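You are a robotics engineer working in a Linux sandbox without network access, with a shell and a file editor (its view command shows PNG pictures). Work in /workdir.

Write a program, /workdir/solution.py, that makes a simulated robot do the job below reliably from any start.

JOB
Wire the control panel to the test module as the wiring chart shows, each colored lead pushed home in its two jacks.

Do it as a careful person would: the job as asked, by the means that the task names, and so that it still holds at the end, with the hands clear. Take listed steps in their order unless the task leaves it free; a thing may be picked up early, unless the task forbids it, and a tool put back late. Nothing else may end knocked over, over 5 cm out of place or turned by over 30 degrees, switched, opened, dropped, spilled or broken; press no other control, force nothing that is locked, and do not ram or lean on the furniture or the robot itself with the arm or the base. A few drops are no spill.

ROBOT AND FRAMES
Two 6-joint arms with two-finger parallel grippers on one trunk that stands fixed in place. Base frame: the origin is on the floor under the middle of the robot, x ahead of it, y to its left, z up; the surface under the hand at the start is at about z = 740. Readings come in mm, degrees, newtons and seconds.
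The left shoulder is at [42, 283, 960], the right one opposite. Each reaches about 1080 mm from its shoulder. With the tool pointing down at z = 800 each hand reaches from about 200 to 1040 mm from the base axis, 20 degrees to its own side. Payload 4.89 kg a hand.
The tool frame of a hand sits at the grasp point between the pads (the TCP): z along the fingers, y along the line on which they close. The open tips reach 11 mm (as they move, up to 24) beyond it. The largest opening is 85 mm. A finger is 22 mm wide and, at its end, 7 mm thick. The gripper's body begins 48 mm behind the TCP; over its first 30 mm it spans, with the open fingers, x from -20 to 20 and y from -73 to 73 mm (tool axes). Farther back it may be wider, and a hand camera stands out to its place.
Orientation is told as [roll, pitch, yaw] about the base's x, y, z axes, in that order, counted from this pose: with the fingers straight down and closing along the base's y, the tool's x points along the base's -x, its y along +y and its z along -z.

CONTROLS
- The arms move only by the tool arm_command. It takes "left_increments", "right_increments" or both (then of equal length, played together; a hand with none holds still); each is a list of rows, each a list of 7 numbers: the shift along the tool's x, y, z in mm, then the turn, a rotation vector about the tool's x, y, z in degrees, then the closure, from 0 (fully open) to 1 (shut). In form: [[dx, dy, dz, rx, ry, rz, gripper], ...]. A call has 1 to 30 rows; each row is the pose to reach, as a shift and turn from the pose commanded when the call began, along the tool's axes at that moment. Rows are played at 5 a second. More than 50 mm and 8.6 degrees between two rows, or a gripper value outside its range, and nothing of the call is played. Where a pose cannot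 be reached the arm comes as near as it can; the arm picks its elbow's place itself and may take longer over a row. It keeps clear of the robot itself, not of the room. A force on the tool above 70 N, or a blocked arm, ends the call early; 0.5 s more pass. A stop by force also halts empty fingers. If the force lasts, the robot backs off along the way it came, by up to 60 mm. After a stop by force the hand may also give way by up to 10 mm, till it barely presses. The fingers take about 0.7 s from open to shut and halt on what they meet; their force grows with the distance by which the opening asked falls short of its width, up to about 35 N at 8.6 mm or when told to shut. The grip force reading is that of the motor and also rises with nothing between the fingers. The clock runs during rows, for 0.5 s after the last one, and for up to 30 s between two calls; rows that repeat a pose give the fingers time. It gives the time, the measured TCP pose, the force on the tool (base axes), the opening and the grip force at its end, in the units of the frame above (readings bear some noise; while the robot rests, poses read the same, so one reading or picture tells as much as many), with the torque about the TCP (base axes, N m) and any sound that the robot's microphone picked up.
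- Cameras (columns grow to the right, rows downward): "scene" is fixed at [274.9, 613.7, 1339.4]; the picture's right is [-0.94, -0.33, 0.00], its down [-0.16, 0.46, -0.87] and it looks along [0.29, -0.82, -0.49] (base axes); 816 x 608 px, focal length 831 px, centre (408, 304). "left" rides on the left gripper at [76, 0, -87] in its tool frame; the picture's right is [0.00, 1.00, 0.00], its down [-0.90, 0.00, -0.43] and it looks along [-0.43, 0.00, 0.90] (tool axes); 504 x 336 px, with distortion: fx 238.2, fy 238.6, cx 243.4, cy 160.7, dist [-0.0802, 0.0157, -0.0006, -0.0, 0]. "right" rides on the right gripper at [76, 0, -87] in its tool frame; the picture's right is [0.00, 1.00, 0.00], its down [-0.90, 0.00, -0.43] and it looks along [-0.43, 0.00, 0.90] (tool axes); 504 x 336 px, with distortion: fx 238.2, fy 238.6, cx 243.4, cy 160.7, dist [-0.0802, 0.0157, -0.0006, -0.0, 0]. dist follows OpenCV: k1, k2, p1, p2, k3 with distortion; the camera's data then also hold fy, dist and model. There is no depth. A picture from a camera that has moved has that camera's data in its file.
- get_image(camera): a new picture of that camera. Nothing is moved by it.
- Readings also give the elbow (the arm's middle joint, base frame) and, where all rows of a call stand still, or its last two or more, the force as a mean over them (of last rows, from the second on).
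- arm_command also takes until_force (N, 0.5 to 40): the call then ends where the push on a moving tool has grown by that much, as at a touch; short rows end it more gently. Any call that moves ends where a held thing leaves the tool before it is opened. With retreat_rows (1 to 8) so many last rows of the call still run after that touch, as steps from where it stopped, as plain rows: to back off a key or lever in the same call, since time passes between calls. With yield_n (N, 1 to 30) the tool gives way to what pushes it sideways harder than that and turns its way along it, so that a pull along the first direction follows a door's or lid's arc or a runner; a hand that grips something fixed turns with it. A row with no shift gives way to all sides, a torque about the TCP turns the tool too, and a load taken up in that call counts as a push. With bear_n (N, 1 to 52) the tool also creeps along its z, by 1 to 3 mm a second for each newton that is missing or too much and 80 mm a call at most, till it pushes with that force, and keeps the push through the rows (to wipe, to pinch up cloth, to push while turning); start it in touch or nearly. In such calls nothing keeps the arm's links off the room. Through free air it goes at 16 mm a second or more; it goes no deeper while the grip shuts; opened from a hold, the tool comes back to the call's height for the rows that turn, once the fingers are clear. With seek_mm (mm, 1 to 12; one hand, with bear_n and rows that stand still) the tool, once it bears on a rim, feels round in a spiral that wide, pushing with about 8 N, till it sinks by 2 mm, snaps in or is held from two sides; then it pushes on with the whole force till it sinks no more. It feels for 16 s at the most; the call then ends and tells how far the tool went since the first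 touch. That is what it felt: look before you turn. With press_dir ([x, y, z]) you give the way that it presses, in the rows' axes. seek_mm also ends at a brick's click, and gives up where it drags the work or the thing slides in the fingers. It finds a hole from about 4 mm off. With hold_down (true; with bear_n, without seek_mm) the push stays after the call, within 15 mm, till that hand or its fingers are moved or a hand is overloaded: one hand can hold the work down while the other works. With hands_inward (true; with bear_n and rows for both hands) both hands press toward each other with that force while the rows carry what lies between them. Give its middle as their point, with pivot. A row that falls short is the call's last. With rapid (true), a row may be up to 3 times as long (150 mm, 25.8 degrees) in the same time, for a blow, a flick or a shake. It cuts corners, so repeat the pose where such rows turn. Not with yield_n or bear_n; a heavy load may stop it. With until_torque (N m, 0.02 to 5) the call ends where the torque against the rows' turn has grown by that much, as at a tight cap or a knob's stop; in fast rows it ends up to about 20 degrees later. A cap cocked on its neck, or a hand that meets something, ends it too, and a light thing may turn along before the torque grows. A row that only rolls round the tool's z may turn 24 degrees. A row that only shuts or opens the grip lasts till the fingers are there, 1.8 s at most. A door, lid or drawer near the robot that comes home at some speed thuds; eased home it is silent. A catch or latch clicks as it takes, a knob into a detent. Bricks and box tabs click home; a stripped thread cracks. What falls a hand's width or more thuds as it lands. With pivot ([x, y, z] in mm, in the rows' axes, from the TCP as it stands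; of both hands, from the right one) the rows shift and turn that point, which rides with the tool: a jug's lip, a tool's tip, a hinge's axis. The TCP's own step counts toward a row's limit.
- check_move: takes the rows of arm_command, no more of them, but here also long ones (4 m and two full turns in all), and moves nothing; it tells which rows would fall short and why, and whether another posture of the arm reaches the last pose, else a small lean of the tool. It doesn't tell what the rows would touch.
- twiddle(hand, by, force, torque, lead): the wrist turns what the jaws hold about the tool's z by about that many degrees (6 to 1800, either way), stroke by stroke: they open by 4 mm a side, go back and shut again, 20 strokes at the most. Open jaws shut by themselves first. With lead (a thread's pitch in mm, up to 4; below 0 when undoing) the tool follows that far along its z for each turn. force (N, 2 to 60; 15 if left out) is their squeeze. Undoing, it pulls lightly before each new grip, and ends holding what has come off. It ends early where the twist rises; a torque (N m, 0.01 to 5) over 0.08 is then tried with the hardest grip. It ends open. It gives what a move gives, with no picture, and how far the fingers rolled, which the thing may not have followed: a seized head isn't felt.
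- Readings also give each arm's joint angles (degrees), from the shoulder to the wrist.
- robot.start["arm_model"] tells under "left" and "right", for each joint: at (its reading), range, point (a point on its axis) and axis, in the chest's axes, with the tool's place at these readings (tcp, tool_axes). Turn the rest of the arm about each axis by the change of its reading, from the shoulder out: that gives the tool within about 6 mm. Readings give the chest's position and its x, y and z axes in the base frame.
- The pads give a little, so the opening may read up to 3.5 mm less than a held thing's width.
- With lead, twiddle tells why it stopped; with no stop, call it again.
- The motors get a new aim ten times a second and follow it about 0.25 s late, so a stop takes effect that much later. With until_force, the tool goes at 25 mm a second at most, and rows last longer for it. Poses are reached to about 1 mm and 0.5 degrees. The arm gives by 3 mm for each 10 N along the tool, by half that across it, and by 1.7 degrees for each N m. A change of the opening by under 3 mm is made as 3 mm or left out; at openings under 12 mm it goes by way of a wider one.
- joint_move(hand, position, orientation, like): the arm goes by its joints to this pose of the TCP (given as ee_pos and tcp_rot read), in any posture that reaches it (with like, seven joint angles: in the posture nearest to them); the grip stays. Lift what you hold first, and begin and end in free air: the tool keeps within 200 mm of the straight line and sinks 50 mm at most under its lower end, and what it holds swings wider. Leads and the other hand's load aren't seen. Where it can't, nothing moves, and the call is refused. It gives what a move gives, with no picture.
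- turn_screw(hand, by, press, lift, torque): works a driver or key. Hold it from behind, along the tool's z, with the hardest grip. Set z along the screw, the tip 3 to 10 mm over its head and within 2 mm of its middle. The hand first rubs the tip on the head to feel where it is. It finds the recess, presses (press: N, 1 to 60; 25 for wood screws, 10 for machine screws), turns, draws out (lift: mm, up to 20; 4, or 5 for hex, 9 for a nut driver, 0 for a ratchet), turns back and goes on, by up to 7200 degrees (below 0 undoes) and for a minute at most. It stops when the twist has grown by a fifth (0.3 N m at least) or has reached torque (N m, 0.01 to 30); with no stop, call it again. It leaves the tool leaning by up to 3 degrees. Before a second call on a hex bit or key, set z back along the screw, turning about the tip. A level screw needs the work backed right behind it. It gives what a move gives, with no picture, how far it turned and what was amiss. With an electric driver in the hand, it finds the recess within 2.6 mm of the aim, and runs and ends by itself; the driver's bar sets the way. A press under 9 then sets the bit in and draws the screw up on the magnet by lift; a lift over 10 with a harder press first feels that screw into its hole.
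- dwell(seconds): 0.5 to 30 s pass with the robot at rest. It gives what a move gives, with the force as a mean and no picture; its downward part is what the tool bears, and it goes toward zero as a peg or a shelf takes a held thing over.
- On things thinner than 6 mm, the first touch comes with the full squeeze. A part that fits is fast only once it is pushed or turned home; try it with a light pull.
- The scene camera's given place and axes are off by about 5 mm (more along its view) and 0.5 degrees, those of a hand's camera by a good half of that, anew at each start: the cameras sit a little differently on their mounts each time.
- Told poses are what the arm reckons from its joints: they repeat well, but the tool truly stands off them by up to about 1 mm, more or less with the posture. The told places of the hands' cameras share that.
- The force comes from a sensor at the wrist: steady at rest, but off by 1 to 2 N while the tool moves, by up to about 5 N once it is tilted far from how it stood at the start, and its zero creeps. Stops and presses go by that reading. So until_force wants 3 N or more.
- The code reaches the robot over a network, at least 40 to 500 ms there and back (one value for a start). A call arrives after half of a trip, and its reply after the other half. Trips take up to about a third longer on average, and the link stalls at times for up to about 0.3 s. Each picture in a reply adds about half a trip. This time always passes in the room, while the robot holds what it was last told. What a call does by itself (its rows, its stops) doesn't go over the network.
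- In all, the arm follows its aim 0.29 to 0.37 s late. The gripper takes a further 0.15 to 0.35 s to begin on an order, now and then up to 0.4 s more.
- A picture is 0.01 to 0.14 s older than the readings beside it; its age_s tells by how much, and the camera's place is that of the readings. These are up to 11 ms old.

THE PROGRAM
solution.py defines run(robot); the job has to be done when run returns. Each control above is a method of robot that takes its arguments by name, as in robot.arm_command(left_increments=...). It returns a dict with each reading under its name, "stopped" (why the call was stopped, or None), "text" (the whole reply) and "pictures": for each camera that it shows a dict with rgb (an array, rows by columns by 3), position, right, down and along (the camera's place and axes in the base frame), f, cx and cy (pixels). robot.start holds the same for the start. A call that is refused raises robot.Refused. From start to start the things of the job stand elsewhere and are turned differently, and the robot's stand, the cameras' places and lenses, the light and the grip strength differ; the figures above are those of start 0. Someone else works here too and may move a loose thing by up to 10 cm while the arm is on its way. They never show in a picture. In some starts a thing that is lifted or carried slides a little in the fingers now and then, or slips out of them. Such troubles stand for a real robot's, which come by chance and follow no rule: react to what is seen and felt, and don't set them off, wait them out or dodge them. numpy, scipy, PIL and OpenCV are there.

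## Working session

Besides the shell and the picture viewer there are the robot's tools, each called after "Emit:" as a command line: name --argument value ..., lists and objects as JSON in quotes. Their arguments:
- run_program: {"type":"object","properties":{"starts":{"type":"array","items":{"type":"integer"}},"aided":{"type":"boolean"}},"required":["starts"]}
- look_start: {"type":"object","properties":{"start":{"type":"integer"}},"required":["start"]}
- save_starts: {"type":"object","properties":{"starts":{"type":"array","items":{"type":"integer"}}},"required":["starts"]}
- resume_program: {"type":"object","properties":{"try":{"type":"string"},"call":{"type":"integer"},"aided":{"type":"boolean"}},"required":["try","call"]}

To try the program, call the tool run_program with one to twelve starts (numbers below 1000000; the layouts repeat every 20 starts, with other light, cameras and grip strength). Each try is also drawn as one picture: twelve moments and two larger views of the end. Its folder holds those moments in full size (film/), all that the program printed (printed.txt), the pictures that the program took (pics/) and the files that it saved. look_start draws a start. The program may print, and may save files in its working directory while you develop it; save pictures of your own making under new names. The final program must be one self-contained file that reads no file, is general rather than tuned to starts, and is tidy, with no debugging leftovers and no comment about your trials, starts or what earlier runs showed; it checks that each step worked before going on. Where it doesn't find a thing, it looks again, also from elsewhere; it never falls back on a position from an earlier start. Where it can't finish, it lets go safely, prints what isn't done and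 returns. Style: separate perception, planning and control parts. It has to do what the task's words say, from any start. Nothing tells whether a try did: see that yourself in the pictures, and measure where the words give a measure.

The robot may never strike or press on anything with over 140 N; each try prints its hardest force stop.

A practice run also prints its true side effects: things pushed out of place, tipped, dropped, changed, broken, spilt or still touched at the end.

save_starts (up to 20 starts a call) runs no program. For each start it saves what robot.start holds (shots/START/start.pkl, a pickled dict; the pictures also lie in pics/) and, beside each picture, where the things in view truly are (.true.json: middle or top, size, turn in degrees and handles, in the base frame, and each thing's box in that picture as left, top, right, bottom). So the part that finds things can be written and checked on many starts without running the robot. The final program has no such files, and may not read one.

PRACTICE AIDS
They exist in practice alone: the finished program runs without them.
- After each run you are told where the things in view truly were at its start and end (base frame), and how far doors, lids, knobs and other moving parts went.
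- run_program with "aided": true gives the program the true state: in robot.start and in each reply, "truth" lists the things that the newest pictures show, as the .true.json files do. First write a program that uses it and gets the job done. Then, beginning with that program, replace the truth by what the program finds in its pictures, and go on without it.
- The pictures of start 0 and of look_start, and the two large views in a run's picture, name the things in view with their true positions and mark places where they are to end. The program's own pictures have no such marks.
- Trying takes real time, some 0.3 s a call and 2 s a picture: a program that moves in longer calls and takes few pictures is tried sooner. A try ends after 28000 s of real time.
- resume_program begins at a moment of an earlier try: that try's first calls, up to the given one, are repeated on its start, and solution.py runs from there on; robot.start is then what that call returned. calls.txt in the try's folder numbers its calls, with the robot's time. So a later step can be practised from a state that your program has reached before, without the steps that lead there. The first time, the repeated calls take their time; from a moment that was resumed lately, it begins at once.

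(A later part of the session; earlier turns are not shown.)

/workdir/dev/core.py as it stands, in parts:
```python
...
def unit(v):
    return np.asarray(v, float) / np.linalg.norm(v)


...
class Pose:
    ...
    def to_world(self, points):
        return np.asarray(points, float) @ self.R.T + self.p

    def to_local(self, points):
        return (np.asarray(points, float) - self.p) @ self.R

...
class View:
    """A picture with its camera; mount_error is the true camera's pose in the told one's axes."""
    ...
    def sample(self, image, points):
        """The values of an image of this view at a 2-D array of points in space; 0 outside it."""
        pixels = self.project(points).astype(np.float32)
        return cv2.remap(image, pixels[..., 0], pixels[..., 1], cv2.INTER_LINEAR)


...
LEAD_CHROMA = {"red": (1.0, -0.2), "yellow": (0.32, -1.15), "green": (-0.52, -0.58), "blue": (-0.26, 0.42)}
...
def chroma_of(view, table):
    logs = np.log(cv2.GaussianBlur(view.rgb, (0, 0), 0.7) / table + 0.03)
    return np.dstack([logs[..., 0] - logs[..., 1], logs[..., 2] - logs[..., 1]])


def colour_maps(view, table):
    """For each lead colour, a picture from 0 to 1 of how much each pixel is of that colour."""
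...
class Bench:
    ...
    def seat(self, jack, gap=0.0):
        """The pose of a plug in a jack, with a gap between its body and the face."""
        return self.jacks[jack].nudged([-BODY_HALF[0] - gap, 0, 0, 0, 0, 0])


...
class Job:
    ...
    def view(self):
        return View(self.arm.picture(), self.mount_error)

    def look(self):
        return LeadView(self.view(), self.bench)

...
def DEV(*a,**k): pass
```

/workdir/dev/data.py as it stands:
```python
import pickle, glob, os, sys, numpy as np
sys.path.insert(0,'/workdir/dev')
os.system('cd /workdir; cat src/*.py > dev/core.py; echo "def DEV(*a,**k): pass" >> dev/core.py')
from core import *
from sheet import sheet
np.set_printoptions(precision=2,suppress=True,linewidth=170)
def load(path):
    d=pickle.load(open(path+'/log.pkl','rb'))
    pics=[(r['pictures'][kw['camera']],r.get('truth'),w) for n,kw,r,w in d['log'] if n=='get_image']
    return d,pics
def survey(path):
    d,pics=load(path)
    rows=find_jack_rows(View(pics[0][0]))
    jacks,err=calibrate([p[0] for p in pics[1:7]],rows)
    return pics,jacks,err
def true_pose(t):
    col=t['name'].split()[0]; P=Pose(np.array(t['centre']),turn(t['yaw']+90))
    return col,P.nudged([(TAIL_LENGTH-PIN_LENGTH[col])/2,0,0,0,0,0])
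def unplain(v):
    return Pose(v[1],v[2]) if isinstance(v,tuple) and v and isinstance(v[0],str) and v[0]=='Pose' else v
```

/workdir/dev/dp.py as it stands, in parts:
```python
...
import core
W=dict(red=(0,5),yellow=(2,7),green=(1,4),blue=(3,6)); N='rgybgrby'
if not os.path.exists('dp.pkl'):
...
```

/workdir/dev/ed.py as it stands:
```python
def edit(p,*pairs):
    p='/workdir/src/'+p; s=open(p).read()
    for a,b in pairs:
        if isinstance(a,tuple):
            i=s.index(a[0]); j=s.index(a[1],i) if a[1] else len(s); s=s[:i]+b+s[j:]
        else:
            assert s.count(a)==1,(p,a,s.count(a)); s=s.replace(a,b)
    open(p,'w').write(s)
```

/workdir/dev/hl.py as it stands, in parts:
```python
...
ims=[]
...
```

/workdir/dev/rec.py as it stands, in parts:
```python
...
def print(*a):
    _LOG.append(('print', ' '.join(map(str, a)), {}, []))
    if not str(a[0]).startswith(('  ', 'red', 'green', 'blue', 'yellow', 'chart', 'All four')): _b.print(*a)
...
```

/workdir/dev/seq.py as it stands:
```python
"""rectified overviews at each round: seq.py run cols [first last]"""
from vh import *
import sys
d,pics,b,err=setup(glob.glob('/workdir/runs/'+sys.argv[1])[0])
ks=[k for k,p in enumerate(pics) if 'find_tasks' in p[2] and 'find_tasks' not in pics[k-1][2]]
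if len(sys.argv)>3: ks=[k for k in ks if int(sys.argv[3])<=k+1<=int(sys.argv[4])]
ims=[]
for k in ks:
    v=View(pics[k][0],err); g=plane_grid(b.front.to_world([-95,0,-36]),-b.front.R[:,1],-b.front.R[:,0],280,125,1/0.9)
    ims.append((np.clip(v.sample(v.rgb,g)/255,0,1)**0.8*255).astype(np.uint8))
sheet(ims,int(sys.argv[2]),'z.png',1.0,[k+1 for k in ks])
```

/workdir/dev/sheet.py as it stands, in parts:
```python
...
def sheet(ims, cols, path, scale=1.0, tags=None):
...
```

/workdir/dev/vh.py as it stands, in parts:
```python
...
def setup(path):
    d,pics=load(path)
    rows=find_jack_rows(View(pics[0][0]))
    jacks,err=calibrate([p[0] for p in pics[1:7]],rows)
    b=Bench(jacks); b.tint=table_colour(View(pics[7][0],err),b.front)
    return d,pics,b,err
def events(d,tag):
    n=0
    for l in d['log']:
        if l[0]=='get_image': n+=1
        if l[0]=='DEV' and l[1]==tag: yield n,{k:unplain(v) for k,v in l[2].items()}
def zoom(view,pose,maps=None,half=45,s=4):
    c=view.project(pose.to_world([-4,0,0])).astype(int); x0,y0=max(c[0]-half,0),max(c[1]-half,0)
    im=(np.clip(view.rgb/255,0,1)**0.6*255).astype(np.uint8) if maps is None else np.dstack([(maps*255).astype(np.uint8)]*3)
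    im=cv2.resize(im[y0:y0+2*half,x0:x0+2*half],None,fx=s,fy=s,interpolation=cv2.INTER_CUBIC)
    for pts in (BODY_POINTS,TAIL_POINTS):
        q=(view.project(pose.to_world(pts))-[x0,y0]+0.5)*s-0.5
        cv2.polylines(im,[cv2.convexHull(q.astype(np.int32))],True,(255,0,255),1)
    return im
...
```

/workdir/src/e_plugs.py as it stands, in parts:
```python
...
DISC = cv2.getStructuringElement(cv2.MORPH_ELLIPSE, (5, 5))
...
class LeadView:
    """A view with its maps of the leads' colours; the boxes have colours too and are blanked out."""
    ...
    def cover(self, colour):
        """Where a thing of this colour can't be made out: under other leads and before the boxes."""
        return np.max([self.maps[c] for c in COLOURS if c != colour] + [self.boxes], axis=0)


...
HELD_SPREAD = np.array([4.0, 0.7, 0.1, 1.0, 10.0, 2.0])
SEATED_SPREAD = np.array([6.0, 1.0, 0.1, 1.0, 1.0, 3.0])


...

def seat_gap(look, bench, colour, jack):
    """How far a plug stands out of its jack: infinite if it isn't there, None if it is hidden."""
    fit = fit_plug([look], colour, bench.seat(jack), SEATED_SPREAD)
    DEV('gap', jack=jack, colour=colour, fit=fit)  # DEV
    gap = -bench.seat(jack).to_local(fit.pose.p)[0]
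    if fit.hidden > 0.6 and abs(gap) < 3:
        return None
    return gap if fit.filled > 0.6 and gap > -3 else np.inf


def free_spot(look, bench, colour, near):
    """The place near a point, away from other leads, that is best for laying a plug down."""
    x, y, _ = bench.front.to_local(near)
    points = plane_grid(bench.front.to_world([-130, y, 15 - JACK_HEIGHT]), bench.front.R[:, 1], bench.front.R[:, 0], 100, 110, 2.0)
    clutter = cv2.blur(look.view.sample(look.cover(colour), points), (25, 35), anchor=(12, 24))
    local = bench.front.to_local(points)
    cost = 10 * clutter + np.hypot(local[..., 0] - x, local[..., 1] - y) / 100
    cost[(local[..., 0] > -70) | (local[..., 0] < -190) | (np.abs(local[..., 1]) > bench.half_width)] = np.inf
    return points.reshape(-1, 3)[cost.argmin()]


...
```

Emit:
run_program --starts '[52,56,59,89,62]' --aided true

```text
start 52: the program ran to its end; ended at 569 s after 253 calls; force stops 0; side effects: none; picture: runs/020_start52/film.png
truly, at the start (base frame, mm): green lead middle [453.0, 151.0, 743.0]; green plug middle [558.0, 203.0, 746.0], turned -78.0 degrees; green plug middle [570.0, 147.0, 746.0], turned -78.0 degrees; red lead middle [491.0, 38.0, 743.0]; red plug middle [602.0, 68.0, 746.0], turned -89.0 degrees; red plug middle [603.0, 10.0, 746.0], turned -89.0 degrees; yellow lead middle [454.0, -109.0, 743.0]; yellow plug middle [564.0, -75.0, 746.0], turned -87.0 degrees; yellow plug middle [567.0, -132.0, 746.0], turned -87.0 degrees; blue lead middle [485.0, -236.0, 743.0]; blue plug middle [601.0, -217.0, 746.0], turned -95.0 degrees; blue plug middle [596.0, -275.0, 746.0], turned -95.0 degrees; stone abutment middle [650.0, 385.0, 770.0], turned -90.0 degrees; short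 stone pier middle [740.0, 375.0, 774.0], turned -90.0 degrees; track signal middle [585.0, 420.0, 781.0], turned 180.0 degrees; new decoder middle [560.0, -355.0, 755.0], turned -90.0 degrees
truly, at the end (base frame, mm): green lead middle [530.0, 43.0, 760.0]; green plug middle [634.0, 137.0, 780.0], turned -90.0 degrees; green plug middle [633.0, -51.0, 780.0], turned -90.0 degrees; red lead middle [555.0, 42.0, 759.0]; red plug middle [631.0, 185.0, 780.0], turned -90.0 degrees; red plug middle [631.0, -99.0, 780.0], turned -90.0 degrees; yellow lead middle [552.0, -53.0, 761.0]; yellow plug middle [631.0, 89.0, 780.0], turned -90.0 degrees; yellow plug middle [631.0, -195.0, 780.0], turned -90.0 degrees; blue lead middle [531.0, -53.0, 761.0]; blue plug middle [634.0, 41.0, 780.0], turned -90.0 degrees; blue plug middle [633.0, -147.0, 780.0], turned -90.0 degrees; wiring chart middle [872.0, -14.0, 885.0], turned -88.0 degrees; track signal middle [585.0, 420.0, 781.0], turned 180.0 degrees; bridge track middle [585.0, 555.0, 745.0], turned -90.0 degrees; girder span middle [647.0, 480.0, 750.0], turned -90.0 degrees
seated 8 failures 1 568.2
cpu 54.1

start 56: the program ran to its end; ended at 1226 s after 762 calls; force stops 0; side effects: none; picture: runs/020_start56/film.png
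truly, at the start (base frame, mm): green lead middle [429.0, 238.0, 742.0]; green plug middle [544.0, 212.0, 746.0], turned -117.0 degrees; green plug middle [518.0, 161.0, 746.0], turned -117.0 degrees; red lead middle [449.0, 61.0, 743.0]; red plug middle [564.0, 62.0, 746.0], turned -104.0 degrees; red plug middle [550.0, 6.0, 746.0], turned -104.0 degrees; yellow lead middle [423.0, -125.0, 743.0]; yellow plug middle [515.0, -55.0, 746.0], turned -67.0 degrees; yellow plug middle [537.0, -109.0, 746.0], turned -67.0 degrees; blue lead middle [503.0, -286.0, 751.0]; blue plug middle [599.0, -223.0, 746.0], turned -71.0 degrees; blue plug middle [618.0, -278.0, 746.0], turned -71.0 degrees; track signal middle [585.0, 420.0, 781.0], turned 180.0 degrees; stone abutment middle [650.0, 385.0, 770.0], turned -90.0 degrees; short stone pier middle [740.0, 375.0, 774.0], turned -90.0 degrees; girder span middle [647.0, 480.0, 750.0], turned -90.0 degrees
truly, at the end (base frame, mm): green lead middle [531.0, 43.0, 759.0]; green plug middle [634.0, 137.0, 780.0], turned -90.0 degrees; green plug middle [633.0, -51.0, 780.0], turned -90.0 degrees; red lead middle [553.0, 42.0, 760.0]; red plug middle [631.0, 185.0, 780.0], turned -90.0 degrees; red plug middle [631.0, -99.0, 780.0], turned -90.0 degrees; yellow lead middle [552.0, -53.0, 761.0]; yellow plug middle [631.0, 89.0, 780.0], turned -90.0 degrees; yellow plug middle [631.0, -195.0, 780.0], turned -90.0 degrees; blue lead middle [552.0, -95.0, 753.0]; blue plug middle [633.0, 41.0, 780.0], turned -90.0 degrees; blue plug middle [614.0, -276.0, 746.0], turned -155.0 degrees; new decoder middle [560.0, -355.0, 755.0], turned -90.0 degrees; antistatic pad middle [560.0, -355.0, 746.0], turned -90.0 degrees; scrap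 tray middle [455.0, -355.0, 751.0], turned -90.0 degrees; locomotive shell middle [580.0, -520.0, 819.0], turned -90.0 degrees
Not done: these plugs aren't home: blue
seated 7 failures 43 1225.4
cpu 189.5

start 59: the program ran to its end; ended at 516 s after 262 calls; force stops 0; side effects: none; picture: runs/020_start59/film.png
truly, at the start (base frame, mm): green lead middle [479.0, 174.0, 743.0]; green plug middle [591.0, 207.0, 746.0], turned -88.0 degrees; green plug middle [594.0, 150.0, 746.0], turned -88.0 degrees; red lead middle [459.0, 56.0, 743.0]; red plug middle [573.0, 74.0, 746.0], turned -95.0 degrees; red plug middle [568.0, 16.0, 746.0], turned -95.0 degrees; yellow lead middle [494.0, -86.0, 743.0]; yellow plug middle [606.0, -59.0, 746.0], turned -91.0 degrees; yellow plug middle [605.0, -117.0, 746.0], turned -91.0 degrees; blue lead middle [420.0, -257.0, 743.0]; blue plug middle [513.0, -185.0, 746.0], turned -67.0 degrees; blue plug middle [536.0, -239.0, 746.0], turned -67.0 degrees; stone abutment middle [650.0, 385.0, 770.0], turned -90.0 degrees; short stone pier middle [740.0, 375.0, 774.0], turned -90.0 degrees; track signal middle [585.0, 420.0, 781.0], turned 180.0 degrees; new decoder middle [560.0, -355.0, 755.0], turned -90.0 degrees
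truly, at the end (base frame, mm): green lead middle [532.0, 50.0, 760.0]; green plug middle [634.0, 137.0, 780.0], turned -90.0 degrees; green plug middle [633.0, -51.0, 780.0], turned -90.0 degrees; red lead middle [552.0, 40.0, 764.0]; red plug middle [631.0, 184.0, 780.0], turned -89.0 degrees; red plug middle [631.0, -99.0, 780.0], turned -90.0 degrees; yellow lead middle [553.0, -56.0, 763.0]; yellow plug middle [631.0, 89.0, 780.0], turned -90.0 degrees; yellow plug middle [631.0, -195.0, 780.0], turned -91.0 degrees; blue lead middle [530.0, -53.0, 760.0]; blue plug middle [633.0, 41.0, 780.0], turned -90.0 degrees; blue plug middle [633.0, -147.0, 780.0], turned -90.0 degrees; wiring chart middle [877.0, 24.0, 885.0], turned -89.0 degrees; track signal middle [585.0, 420.0, 781.0], turned 180.0 degrees; bridge track middle [585.0, 555.0, 745.0], turned -90.0 degrees; girder span middle [647.0, 480.0, 750.0], turned -90.0 degrees
seated 8 failures 1 516.3
cpu 57.6

start 89: the program ran to its end; ended at 943 s after 520 calls; force stops 0; side effects: none; picture: runs/020_start89/film.png
truly, at the start (base frame, mm): green lead middle [533.0, 256.0, 743.0]; green plug middle [650.0, 259.0, 746.0], turned -103.0 degrees; green plug middle [637.0, 202.0, 746.0], turned -103.0 degrees; red lead middle [500.0, 86.0, 743.0]; red plug middle [591.0, 153.0, 746.0], turned -67.0 degrees; red plug middle [616.0, 100.0, 746.0], turned -73.0 degrees; yellow lead middle [520.0, 48.0, 744.0]; yellow plug middle [626.0, 6.0, 746.0], turned -129.0 degrees; yellow plug middle [593.0, -44.0, 746.0], turned -124.0 degrees; blue lead middle [418.0, -177.0, 742.0]; blue plug middle [487.0, -83.0, 746.0], turned -51.0 degrees; blue plug middle [524.0, -127.0,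 746.0], turned -51.0 degrees; stone abutment middle [700.0, 435.0, 770.0], turned -90.0 degrees; track signal middle [635.0, 470.0, 781.0], turned 180.0 degrees; short stone pier middle [790.0, 425.0, 774.0], turned -90.0 degrees; girder span middle [697.0, 530.0, 750.0], turned -90.0 degrees
truly, at the end (base frame, mm): green lead middle [596.0, 96.0, 765.0]; green plug middle [683.0, -1.0, 780.0], turned -91.0 degrees; green plug middle [683.0, 187.0, 780.0], turned -90.0 degrees; red lead middle [603.0, 92.0, 761.0]; red plug middle [681.0, 235.0, 780.0], turned -89.0 degrees; red plug middle [681.0, -49.0, 780.0], turned -91.0 degrees; yellow lead middle [603.0, -3.0, 760.0]; yellow plug middle [681.0, 139.0, 780.0], turned -90.0 degrees; yellow plug middle [681.0, -145.0, 780.0], turned -90.0 degrees; blue lead middle [580.0, -3.0, 760.0]; blue plug middle [684.0, 91.0, 780.0], turned -90.0 degrees; blue plug middle [683.0, -97.0, 780.0], turned -90.0 degrees; wiring chart middle [920.0, 61.0, 885.0], turned -92.0 degrees; track signal middle [635.0, 470.0, 781.0], turned 180.0 degrees; short stone pier middle [790.0, 425.0, 774.0], turned -90.0 degrees; bridge track middle [635.0, 605.0, 745.0], turned -90.0 degrees
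seated 8 failures 8 942.8
cpu 105.7

start 62: the program ran to its end; ended at 690 s after 295 calls; force stops 0; side effects: none; picture: runs/020_start62/film.png
truly, at the start (base frame, mm): green lead middle [461.0, 189.0, 743.0]; green plug middle [574.0, 223.0, 746.0], turned -87.0 degrees; green plug middle [576.0, 165.0, 746.0], turned -87.0 degrees; red lead middle [515.0, 41.0, 744.0]; red plug middle [612.0, 109.0, 746.0], turned -68.0 degrees; red plug middle [627.0, 53.0, 746.0], turned -68.0 degrees; yellow lead middle [497.0, -28.0, 743.0]; yellow plug middle [601.0, 4.0, 746.0], turned -90.0 degrees; yellow plug middle [616.0, -44.0, 746.0], turned -88.0 degrees; blue lead middle [527.0, -99.0, 743.0]; blue plug middle [643.0, -83.0, 746.0], turned -96.0 degrees; blue plug middle [637.0, -141.0, 746.0], turned -96.0 degrees; new decoder middle [610.0, -305.0, 755.0], turned -90.0 degrees; antistatic pad middle [610.0, -305.0, 746.0], turned -90.0 degrees; scrap tray middle [505.0, -305.0, 751.0], turned -90.0 degrees; locomotive shell middle [630.0, -470.0, 819.0], turned -90.0 degrees
truly, at the end (base frame, mm): green lead middle [580.0, 92.0, 761.0]; green plug middle [684.0, 187.0, 780.0], turned -90.0 degrees; green plug middle [683.0, -1.0, 780.0], turned -90.0 degrees; red lead middle [608.0, 85.0, 763.0]; red plug middle [681.0, 235.0, 780.0], turned -90.0 degrees; red plug middle [681.0, -49.0, 780.0], turned -90.0 degrees; yellow lead middle [601.0, -3.0, 763.0]; yellow plug middle [681.0, 139.0, 780.0], turned -90.0 degrees; yellow plug middle [681.0, -145.0, 780.0], turned -91.0 degrees; blue lead middle [580.0, -1.0, 759.0]; blue plug middle [684.0, 91.0, 780.0], turned -90.0 degrees; blue plug middle [683.0, -97.0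, 780.0], turned -90.0 degrees; wiring chart middle [927.0, 34.0, 885.0], turned -90.0 degrees; track signal middle [635.0, 470.0, 781.0], turned 180.0 degrees; bridge track middle [635.0, 605.0, 745.0], turned -90.0 degrees; short stone pier middle [790.0, 425.0, 774.0], turned -90.0 degrees
seated 8 failures 3 689.6
cpu 75.6
```

```bash
cd /workdir; python dev/show.py 020 | cut -c1-200 | head -60; cd dev; python seq.py 020_start89 4
```

```text
== 020_start52 y7 r0 y2 r5 g4 g1 b3 b3 b6
   37 r5 (604,12,-20°) !pinned {2} G40:-5,-5,26,1.5,0,4
   62 b3 (598,-217,-5°) G65:-65,-5,26,1.5,999,4 !haul [ 550. -213.] [-102.   64.] 0.3 2.8 !plug had to be hauled into open first
== 020_start56 r5 r0 y7 y2 g4 g1 b3 b6 b6 b6 b6 b6 b6 b6 b6 b6 b6 b6 b6 b6 b6 b6 b6 b6 b6 b6 b6 b6 b6 b6 b6 b6 b6 b6 b6 b6 b6 b6 b6 b6 b6 b6 b6 b6 b6 b6 b6 b6 b6 b6
   27 y7 (537,-108,22°) G30:-5,-5,26,1.6,0,4 H32:x-1.8 p-12.3 f0.94 w12.8
   43 g4 (515,163,-24°) G46:-5,-5,26,1.5,0,4 H48:x-1.1 p-11.9 f0.94 w12.8
   68 b6 (613,-273,-64°) G71:-65,-5,26,2.1,999,4 !plug can't be reached
   321 b6 (613,-273,-64°) G324:-65,-5,26,1.7,999,4 !plug can't be reached !Not done: these plugs aren't home: blue
== 020_start59 y7 r0 y2 r5 g4 g1 g1 b3 b6
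   22 r0 (573,73,-5°) G25:-5,-5,26,1.5,0,4 !again 3.3
   41 r5 (570,17,-27°) !pinned {2} G44:-5,-5,26,1.7,0,4
   49 g4 (591,149,3°) !pinned {0} G52:-1,-1,19,1.5,7.1,4
   58 g1 (592,203,39°) G61:-65,-5,26,1.5,999,60 !haul [538. 153.] [-93. -36.] 0.1 2.7 !plug had to be hauled into open first
== 020_start62 y7 r0 y2 y2 r5 y2 b3 b6 b6 g4 g1
   27 y2 (613,21,-5°) G30:23,-5,19,1.5,13.6,4 H32:x-15.7 p0.7 f0.96 w13.2 !plug has slid in fingers
   35 y2 (594,28,-11°) G38:35,-5,19,5,16.2,4 !haul [513.  11.] [-57. -82.] 0.0 2.9 !plug had to be hauled into open first
   42 r5 (557,12,24°) G45:-5,-5,26,1.5,0,4 !again 4.2
   58 b3 (642,-83,-7°) !pinned {7} G61:-5,-5,26,1.5,0,4
   67 b6 (638,-136,-40°) !pinned {7} G70:-21,-5,26,2,56.2,60 !haul [515. -22.] [-34. 146.] 0.0 2.9 !plug had to be hauled into open first
== 020_start89 y7 y2 g1 r0 r5 g1 b3 b6 g4 g1 g1 g1 g1 g4 g4 g4 g4
   11 y7 (593,-43,-34°) !pinned {5} G14:-5,-5,26,1.5,0,4
   38 r0 (591,151,46°) G41:-17,-5,26,1.5,8,32 H43:x-2.5 p-20.3 f0.94 w13 <reach> !unsure {1: 4.4} <reach> !unsure {1: 4.2} !unplug 1 <pop@command>
   70 g1 (633,183,-31°) !pinned {0} G73:-61,-9,26,6.8,34.1,60 !haul [558. 213.] [-94.  33.] 0.3 2.5 !plug had to be hauled into open first
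   77 b3 (485,-84,39°) G80:-5,-5,26,1.5,0,4 H82:x-1.9 p-10.5 f0.92 w13.3
   93 g4 (540,216,-24°) G96:-21,-5,26,1.5,11,42 !width 3.2 !fingers don't hold plug alone
   105 g1 (568,199,-40°) G108:-33,-9,26,1.5,14.7,43 H110:x10.2 p-11.2 f0.86 w13.7 !plug has slid in fingers
   118 g1 (544,221,177°) G121:-25,-9,26,2.3,8.7,36 !width 18.0 !fingers don't hold plug alone
   130 g1 (565,212,-10°) G133:-21,-9,26,3.6,7.9,34 !haul [525. 240.] [-25.  16.] 0.3 3.2 !plug had to be hauled into open first
   151 g4 (571,139,-117°) G154:35,-5,26,7.1,13.5,4 !haul [573. 224.] [-107.  -54.] -0.1 2.5 !haul stopped [-8. -6.  9.] !plug had to be hauled into open first
   158 g4 (570,136,-113°) G161:19,-5,26,6.7,13.1,17 H163:x10.4 p-31.9 f0.9 w13.3 !plug has slid in fingers
   166 g4 (563,130,-112°) G169:-1,-1,26,7.6,8.5,40 !haul [551. 239.] [-51.  31.] 0.2 2.9 !haul stopped [-6.  3.  9.] !plug had to be hauled into open first
   173 g4 (565,129,-110°) G176:15,-5,26,7.2,11.9,24 !again 6.3
```

View /workdir/dev/z.png

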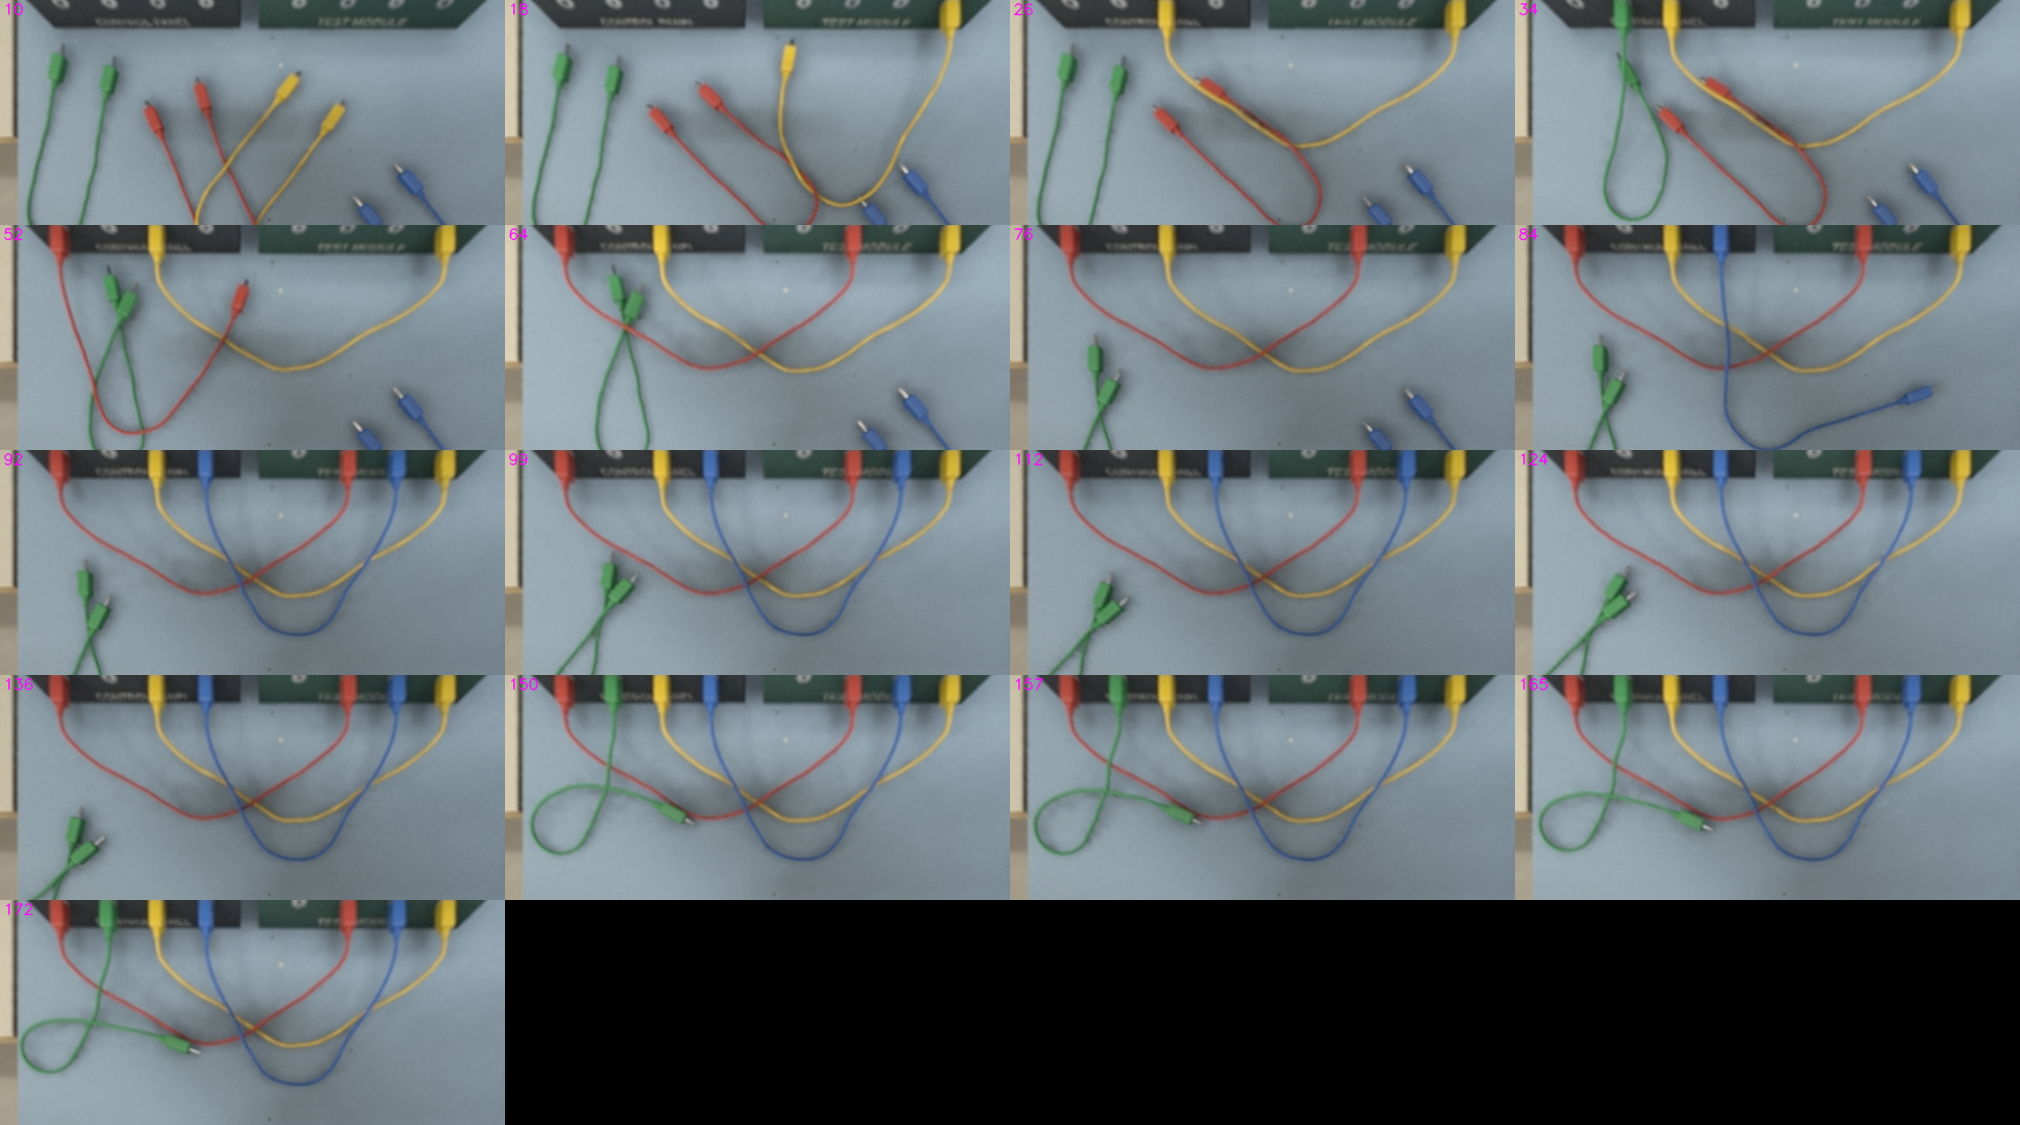

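```bash
cd /workdir/dev && python - <<'E'
from vh import *
d,pics,b,err=setup('/workdir/runs/020_start89'); ims=[]
for n,e in events(d,'gap'):
    if e['jack']==1 and n<50:
        f=e['fit']; P=unplain(f['pose']); seat=b.seat(1)
        print(n,seat.to_local(P.p),np.round([f['filled'],f['misfit'],f['hidden']],2),[t['centre'] for t in pics[n-1][1] if t['name']=='green plug'])
        if len(ims)<6: ims.append(zoom(View(pics[n-1][0],err),P,half=45,s=3))
sheet(ims,6,'z1.png')
E
python hl.py 020_start56:7 020_start59:5 020_start62:6; python - <<'E'
import cv2,numpy as np
a,b=cv2.imread('/workdir/dev/z1.png'),cv2.imread('/workdir/dev/z.png'); w=max(a.shape[1],b.shape[1])
cv2.imwrite('/workdir/dev/z.png',np.vstack([np.pad(i,((0,0),(0,w-i.shape[1]),(0,0))) for i in (a,b)]))
E
```

```text
33 [-1.7   0.76  0.  ] [0.91 0.13 0.03] [[684.0, 187.0, 780.0], [643.0, 198.0, 746.0]]
45 [-3.97 -0.16 -0.  ] [0.89 0.22 0.01] [[684.0, 187.0, 780.0], [657.0, 200.0, 746.0]]
46 [-2.61  0.43  0.  ] [0.92 0.16 0.02] [[684.0, 187.0, 780.0], [657.0, 200.0, 746.0]]
47 [-4.4   0.85  0.  ] [0.89 0.24 0.01] [[684.0, 187.0, 780.0], [657.0, 200.0, 746.0]]
48 [-3.91 -0.38 -0.  ] [0.89 0.21 0.01] [[684.0, 187.0, 780.0], [657.0, 200.0, 746.0]]
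49 [-2.84  0.36  0.  ] [0.92 0.17 0.02] [[684.0, 187.0, 780.0], [657.0, 200.0, 746.0]]
020_start56 7 blue 6 inf None 0.0
020_start59 5 green 1 inf [(array([538., 153., 743.]), 46), (array([445., 118., 743.]), 21)] 0.4
020_start62 6 blue 3 0.0 [(array([549., -72., 744.]), -8), (array([430., -55., 744.]), -8)] 0.5
```

View /workdir/dev/z.png

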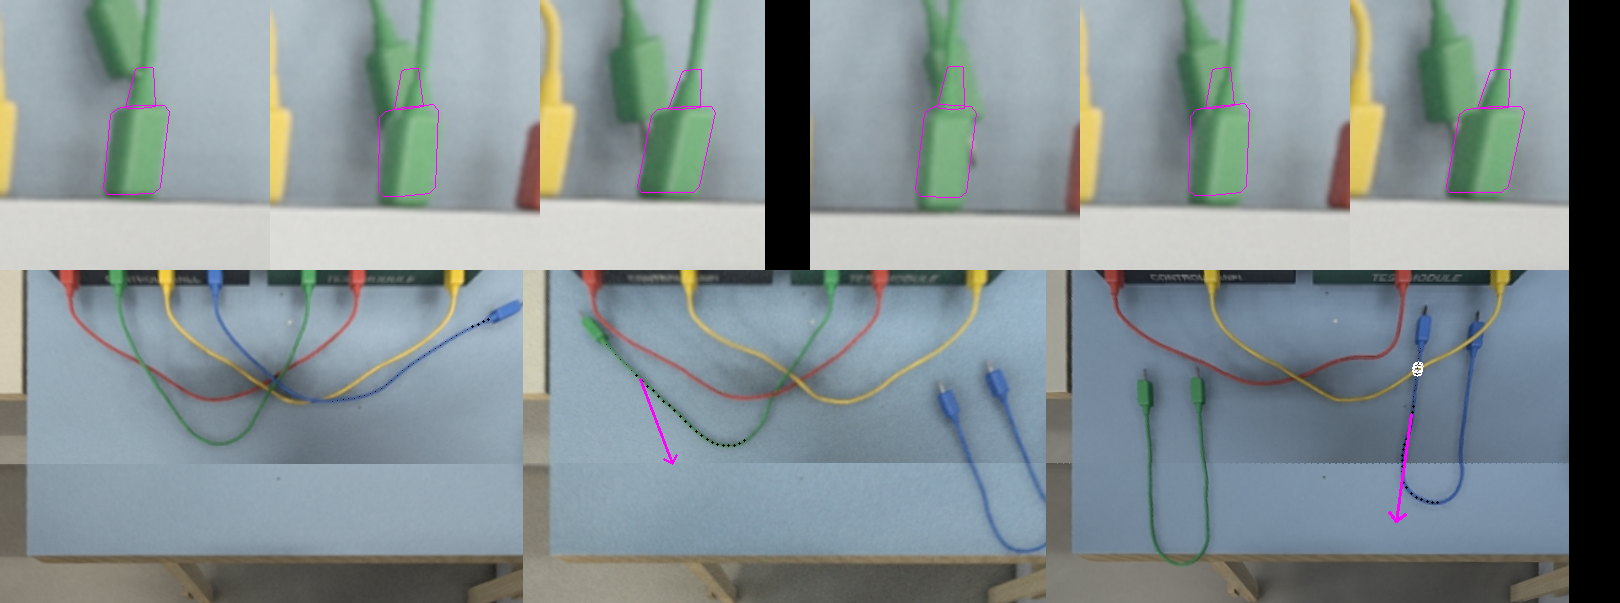

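```bash
cd /workdir/dev && python - <<'E'
from ed import edit
edit('e_plugs.py',(("def seat_gap(","def free_spot"),'''def seat_gap(look, bench, colour, jack):
    """How far a plug stands out of its jack, seen from above: infinite if it isn't there, None if it is hidden."""
    gaps = np.arange(0, 24, 0.25)
    points = bench.jacks[jack].to_world([[(-gap, y, 3) for gap in gaps] for y in range(-4, 5)])
    own, covered = (look.view.sample(seen, points).mean(axis=0) for seen in (look.maps[colour], look.cover(colour)))
    body = gaps > 8
    DEV('gap', jack=jack, colour=colour)  # DEV
    if np.maximum(own, covered)[body].mean() < 0.6:
        return np.inf
    return gaps[np.argmax(own > 0.4)] if covered[body].mean() < 0.6 else None


'''),("SEATED_SPREAD = np.array([6.0, 1.0, 0.1, 1.0, 1.0, 3.0])\n",""),
("""    clutter = cv2.blur(look.view.sample(look.cover(colour), points), (25, 35), anchor=(12, 24))
""","""    in_the_way = look.cover(colour) + 3 * cv2.erode(look.maps[colour], DISC)
    clutter = cv2.blur(look.view.sample(in_the_way, points), (25, 35), anchor=(12, 24))
"""))
E
cat > gaps.py <<'E'
from vh import *
import sys,functools
rows=[]
for path in sorted(glob.glob('/workdir/runs/'+sys.argv[1]+'*')):
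    d,pics,b,err=setup(path); L=functools.cache(lambda n:LeadView(View(pics[n-1][0],err),b))
    for n,e in events(d,'gap'):
        if n>150: break
        seat=b.seat(e['jack']); gap=seat_gap(L(n),b,e['colour'],e['jack'])
        T=[t for t in pics[n-1][1] if t['name']==e['colour']+' plug' and np.linalg.norm(np.array(t['centre'])-seat.p)<15]
        face=645 if b.front.p[0]<670 else 695
        tg=face-(13.8 if e['colour'] in('red','yellow') else 11.7)-T[0]['centre'][0] if T else 99
        rows.append((path[14:],n,e['jack'],-1 if gap is None else gap,tg))
    absent=[seat_gap(L(n),b,'rgybgrby'[j].replace('r','red').replace('g','green').replace('y','yellow') if j not in(3,6) else 'blue',j) for n,e in list(events(d,'gap'))[:1] for j in range(8) if j!=e['jack']]
    if any(a!=np.inf for a in absent): print(path[14:],'absent',absent)
A=np.array([r[2:] for r in rows],float)
for j in range(8):
    a=A[(A[:,0]==j)&(np.abs(A[:,2])<1)]; print(j,len(a),'gap',np.percentile(a[:,1],[0,2,50,98,100]))
seen=set()
for r in rows:
    if (r[4]>1.2 or r[3]>2.2 or r[3]<0) and (r[0],r[2]) not in seen: seen.add((r[0],r[2])); print(r[:3],np.round(r[3:],2))
E
python gaps.py 0[12][089]_start[2-9]; python gaps.py 012
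```

```text
0 175 gap [0.75 0.87 1.5  2.25 2.25]
1 80 gap [1.  1.  1.5 2.  2. ]
2 164 gap [0.75 1.   1.5  2.25 2.25]
3 88 gap [0.5  0.75 1.5  2.   2.25]
4 89 gap [0.75 0.75 1.5  2.06 2.25]
5 156 gap [0.75 0.75 1.5  2.   2.25]
6 54 gap [0.75 0.75 1.25 2.   2.  ]
7 183 gap [0.75 0.75 1.5  2.25 2.5 ]
('018_start53', 65, 3) [2.25 0.3 ]
('018_start53', 81, 4) [2.25 0.3 ]
('018_start69', 70, 2) [2.25 0.2 ]
('018_start71', 25, 2) [2.25 0.2 ]
('018_start71', 25, 7) [2.25 0.2 ]
('018_start71', 73, 0) [2.25 0.2 ]
('019_start21', 26, 2) [2.25 0.2 ]
('019_start21', 68, 0) [2.25 0.2 ]
('019_start24', 57, 0) [2.25 0.2 ]
('019_start24', 82, 2) [2.25 0.2 ]
('019_start28', 25, 7) [2.25 0.2 ]
('019_start28', 51, 4) [2.25 0.3 ]
('020_start52', 26, 0) [2.25 0.2 ]
('020_start52', 43, 5) [2.25 0.2 ]
0 14 gap [5.75 5.75 6.   6.44 6.5 ]
1 38 gap [5.75 5.75 6.   6.5  6.5 ]
2 36 gap [5.25 5.25 6.25 6.57 6.75]
3 11 gap [5.25 5.25 5.75 6.4  6.5 ]
4 44 gap [5.25 5.25 6.25 6.75 6.75]
5 14 gap [5.75 5.82 6.25 6.44 6.5 ]
6 13 gap [5.25 5.25 5.75 6.25 6.25]
7 31 gap [1.25 3.5  5.75 6.25 6.25]
('012_start11', 16, 2) [6.  0.2]
('012_start11', 25, 7) [6.25 0.2 ]
('012_start11', 32, 4) [6.  0.3]
('012_start11', 39, 1) [ 6.25 -0.7 ]
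('012_start11', 136, 6) [6.  0.3]
('012_start2', 16, 3) [ 5.25 -0.7 ]
('012_start2', 23, 6) [5.75 0.3 ]
('012_start2', 30, 7) [5.5 0.2]
('012_start2', 37, 2) [5.25 0.2 ]
('012_start2', 44, 4) [ 5.25 -0.7 ]
('012_start2', 51, 1) [5.75 0.3 ]
('012_start2', 58, 5) [6.  0.2]
('012_start2', 65, 0) [inf 99.]
('012_start6', 16, 4) [6.25 0.3 ]
('012_start6', 23, 1) [ 5.75 -0.7 ]
('012_start6', 30, 5) [6.  0.2]
('012_start6', 37, 0) [5.75 0.2 ]
('012_start6', 44, 2) [6.5 0.2]
('012_start6', 82, 7) [6.  0.2]
('012_start6', 110, 3) [ 6.  -0.7]
('012_start6', 118, 6) [6.  0.3]
('012_start9', 16, 7) [6.25 0.2 ]
('012_start9', 23, 2) [6.  0.2]
('012_start9', 30, 4) [6.25 0.3 ]
('012_start9', 37, 1) [ 6.  -0.7]
('012_start9', 45, 0) [6.25 0.2 ]
('012_start9', 59, 5) [6.25 0.2 ]
('012_start9', 67, 6) [6.25 0.3 ]
('012_start9', 74, 3) [6.5 0.3]
```

```bash
cd /workdir/dev && cat > g2.py <<'E'
from vh import *
import sys,functools
def measure(view,maps,b,colour,jack):
    gaps=np.arange(-4,12,0.1)
    pts=b.jacks[jack].to_world([[(-g,y,3) for g in gaps] for y in range(-3,4)])
    own=view.sample(maps[colour],pts).mean(axis=0)
    ch=view.sample(chroma_of(view,b.tint).astype(np.float32),pts).mean(axis=0)@unit(LEAD_CHROMA[colour])
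    e1=gaps[np.argmax(own>0.5)]; e2=gaps[np.argmax(ch>0.5*np.median(ch[-40:]))]
    side=b.jacks[jack].to_world([[(-g,y,3) for g in gaps] for y in (-22,-20,-18,18,20,22)])
    gr=np.median(view.sample(view.grey,side),axis=0); dg=ndimage.gaussian_filter1d(gr,3,order=1)
    return e1,e2,gaps[np.argmin(dg[:80])]
rows=[]
for path in sorted(glob.glob('/workdir/runs/0[12][089]_start[2-9]*')):
    d,pics,b,err=setup(path); V=functools.cache(lambda n:(lambda v:(v,colour_maps(v,b.tint)))(View(pics[n-1][0],err)))
    for n,e in events(d,'gap'):
        if n>150: break
        seat=b.seat(e['jack'])
        rows.append((int(path.split('start')[1]),e['jack'],*measure(*V(n),b,e['colour'],e['jack'])))
A=np.array(rows)
for j in range(8):
    a=A[A[:,1]==j]; print(j,len(a),*[np.percentile(v,[0,5,50,95,100]) for v in (a[:,2],a[:,3],a[:,3]-a[:,4])])
E
python g2.py
```

```text
0 175 [-0.8  -0.63 -0.2   0.4   0.6 ] [-0.8 -0.6 -0.1  0.4  0.7] [0.5 0.8 1.2 1.4 1.7]
1 80 [-0.7  -0.4   0.    0.61  0.9 ] [-0.7  -0.4   0.    0.61  0.8 ] [0.6  0.8  1.2  1.41 1.6 ]
2 164 [-0.7 -0.6 -0.2  0.4  0.6] [-0.8 -0.6 -0.2  0.4  0.6] [0.4 0.7 1.  1.3 1.7]
3 88 [-0.8 -0.4  0.2  0.8  1. ] [-0.7  -0.46  0.1   0.67  1.  ] [0.7 0.9 1.2 1.6 1.7]
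4 89 [-2.  -1.8 -1.3 -0.9 -0.7] [-4. -4. -4. -4. -4.] [-3.6 -3.4 -2.9 -2.4 -2.1]
5 156 [-0.5  -0.3   0.2   0.73  1.2 ] [-0.9 -0.5 -0.2  0.3  0.5] [0.3  0.48 0.8  1.23 1.6 ]
6 54 [-0.3 -0.1  0.4  0.9  1.1] [0.   0.   0.4  0.94 1.  ] [0.9  0.97 1.4  1.6  1.7 ]
7 183 [-4. -4. -4. -4. -4.] [-4. -4. -4. -4. -4.] [-7.9  -3.6  -2.9  -2.21 -0.9 ]
```

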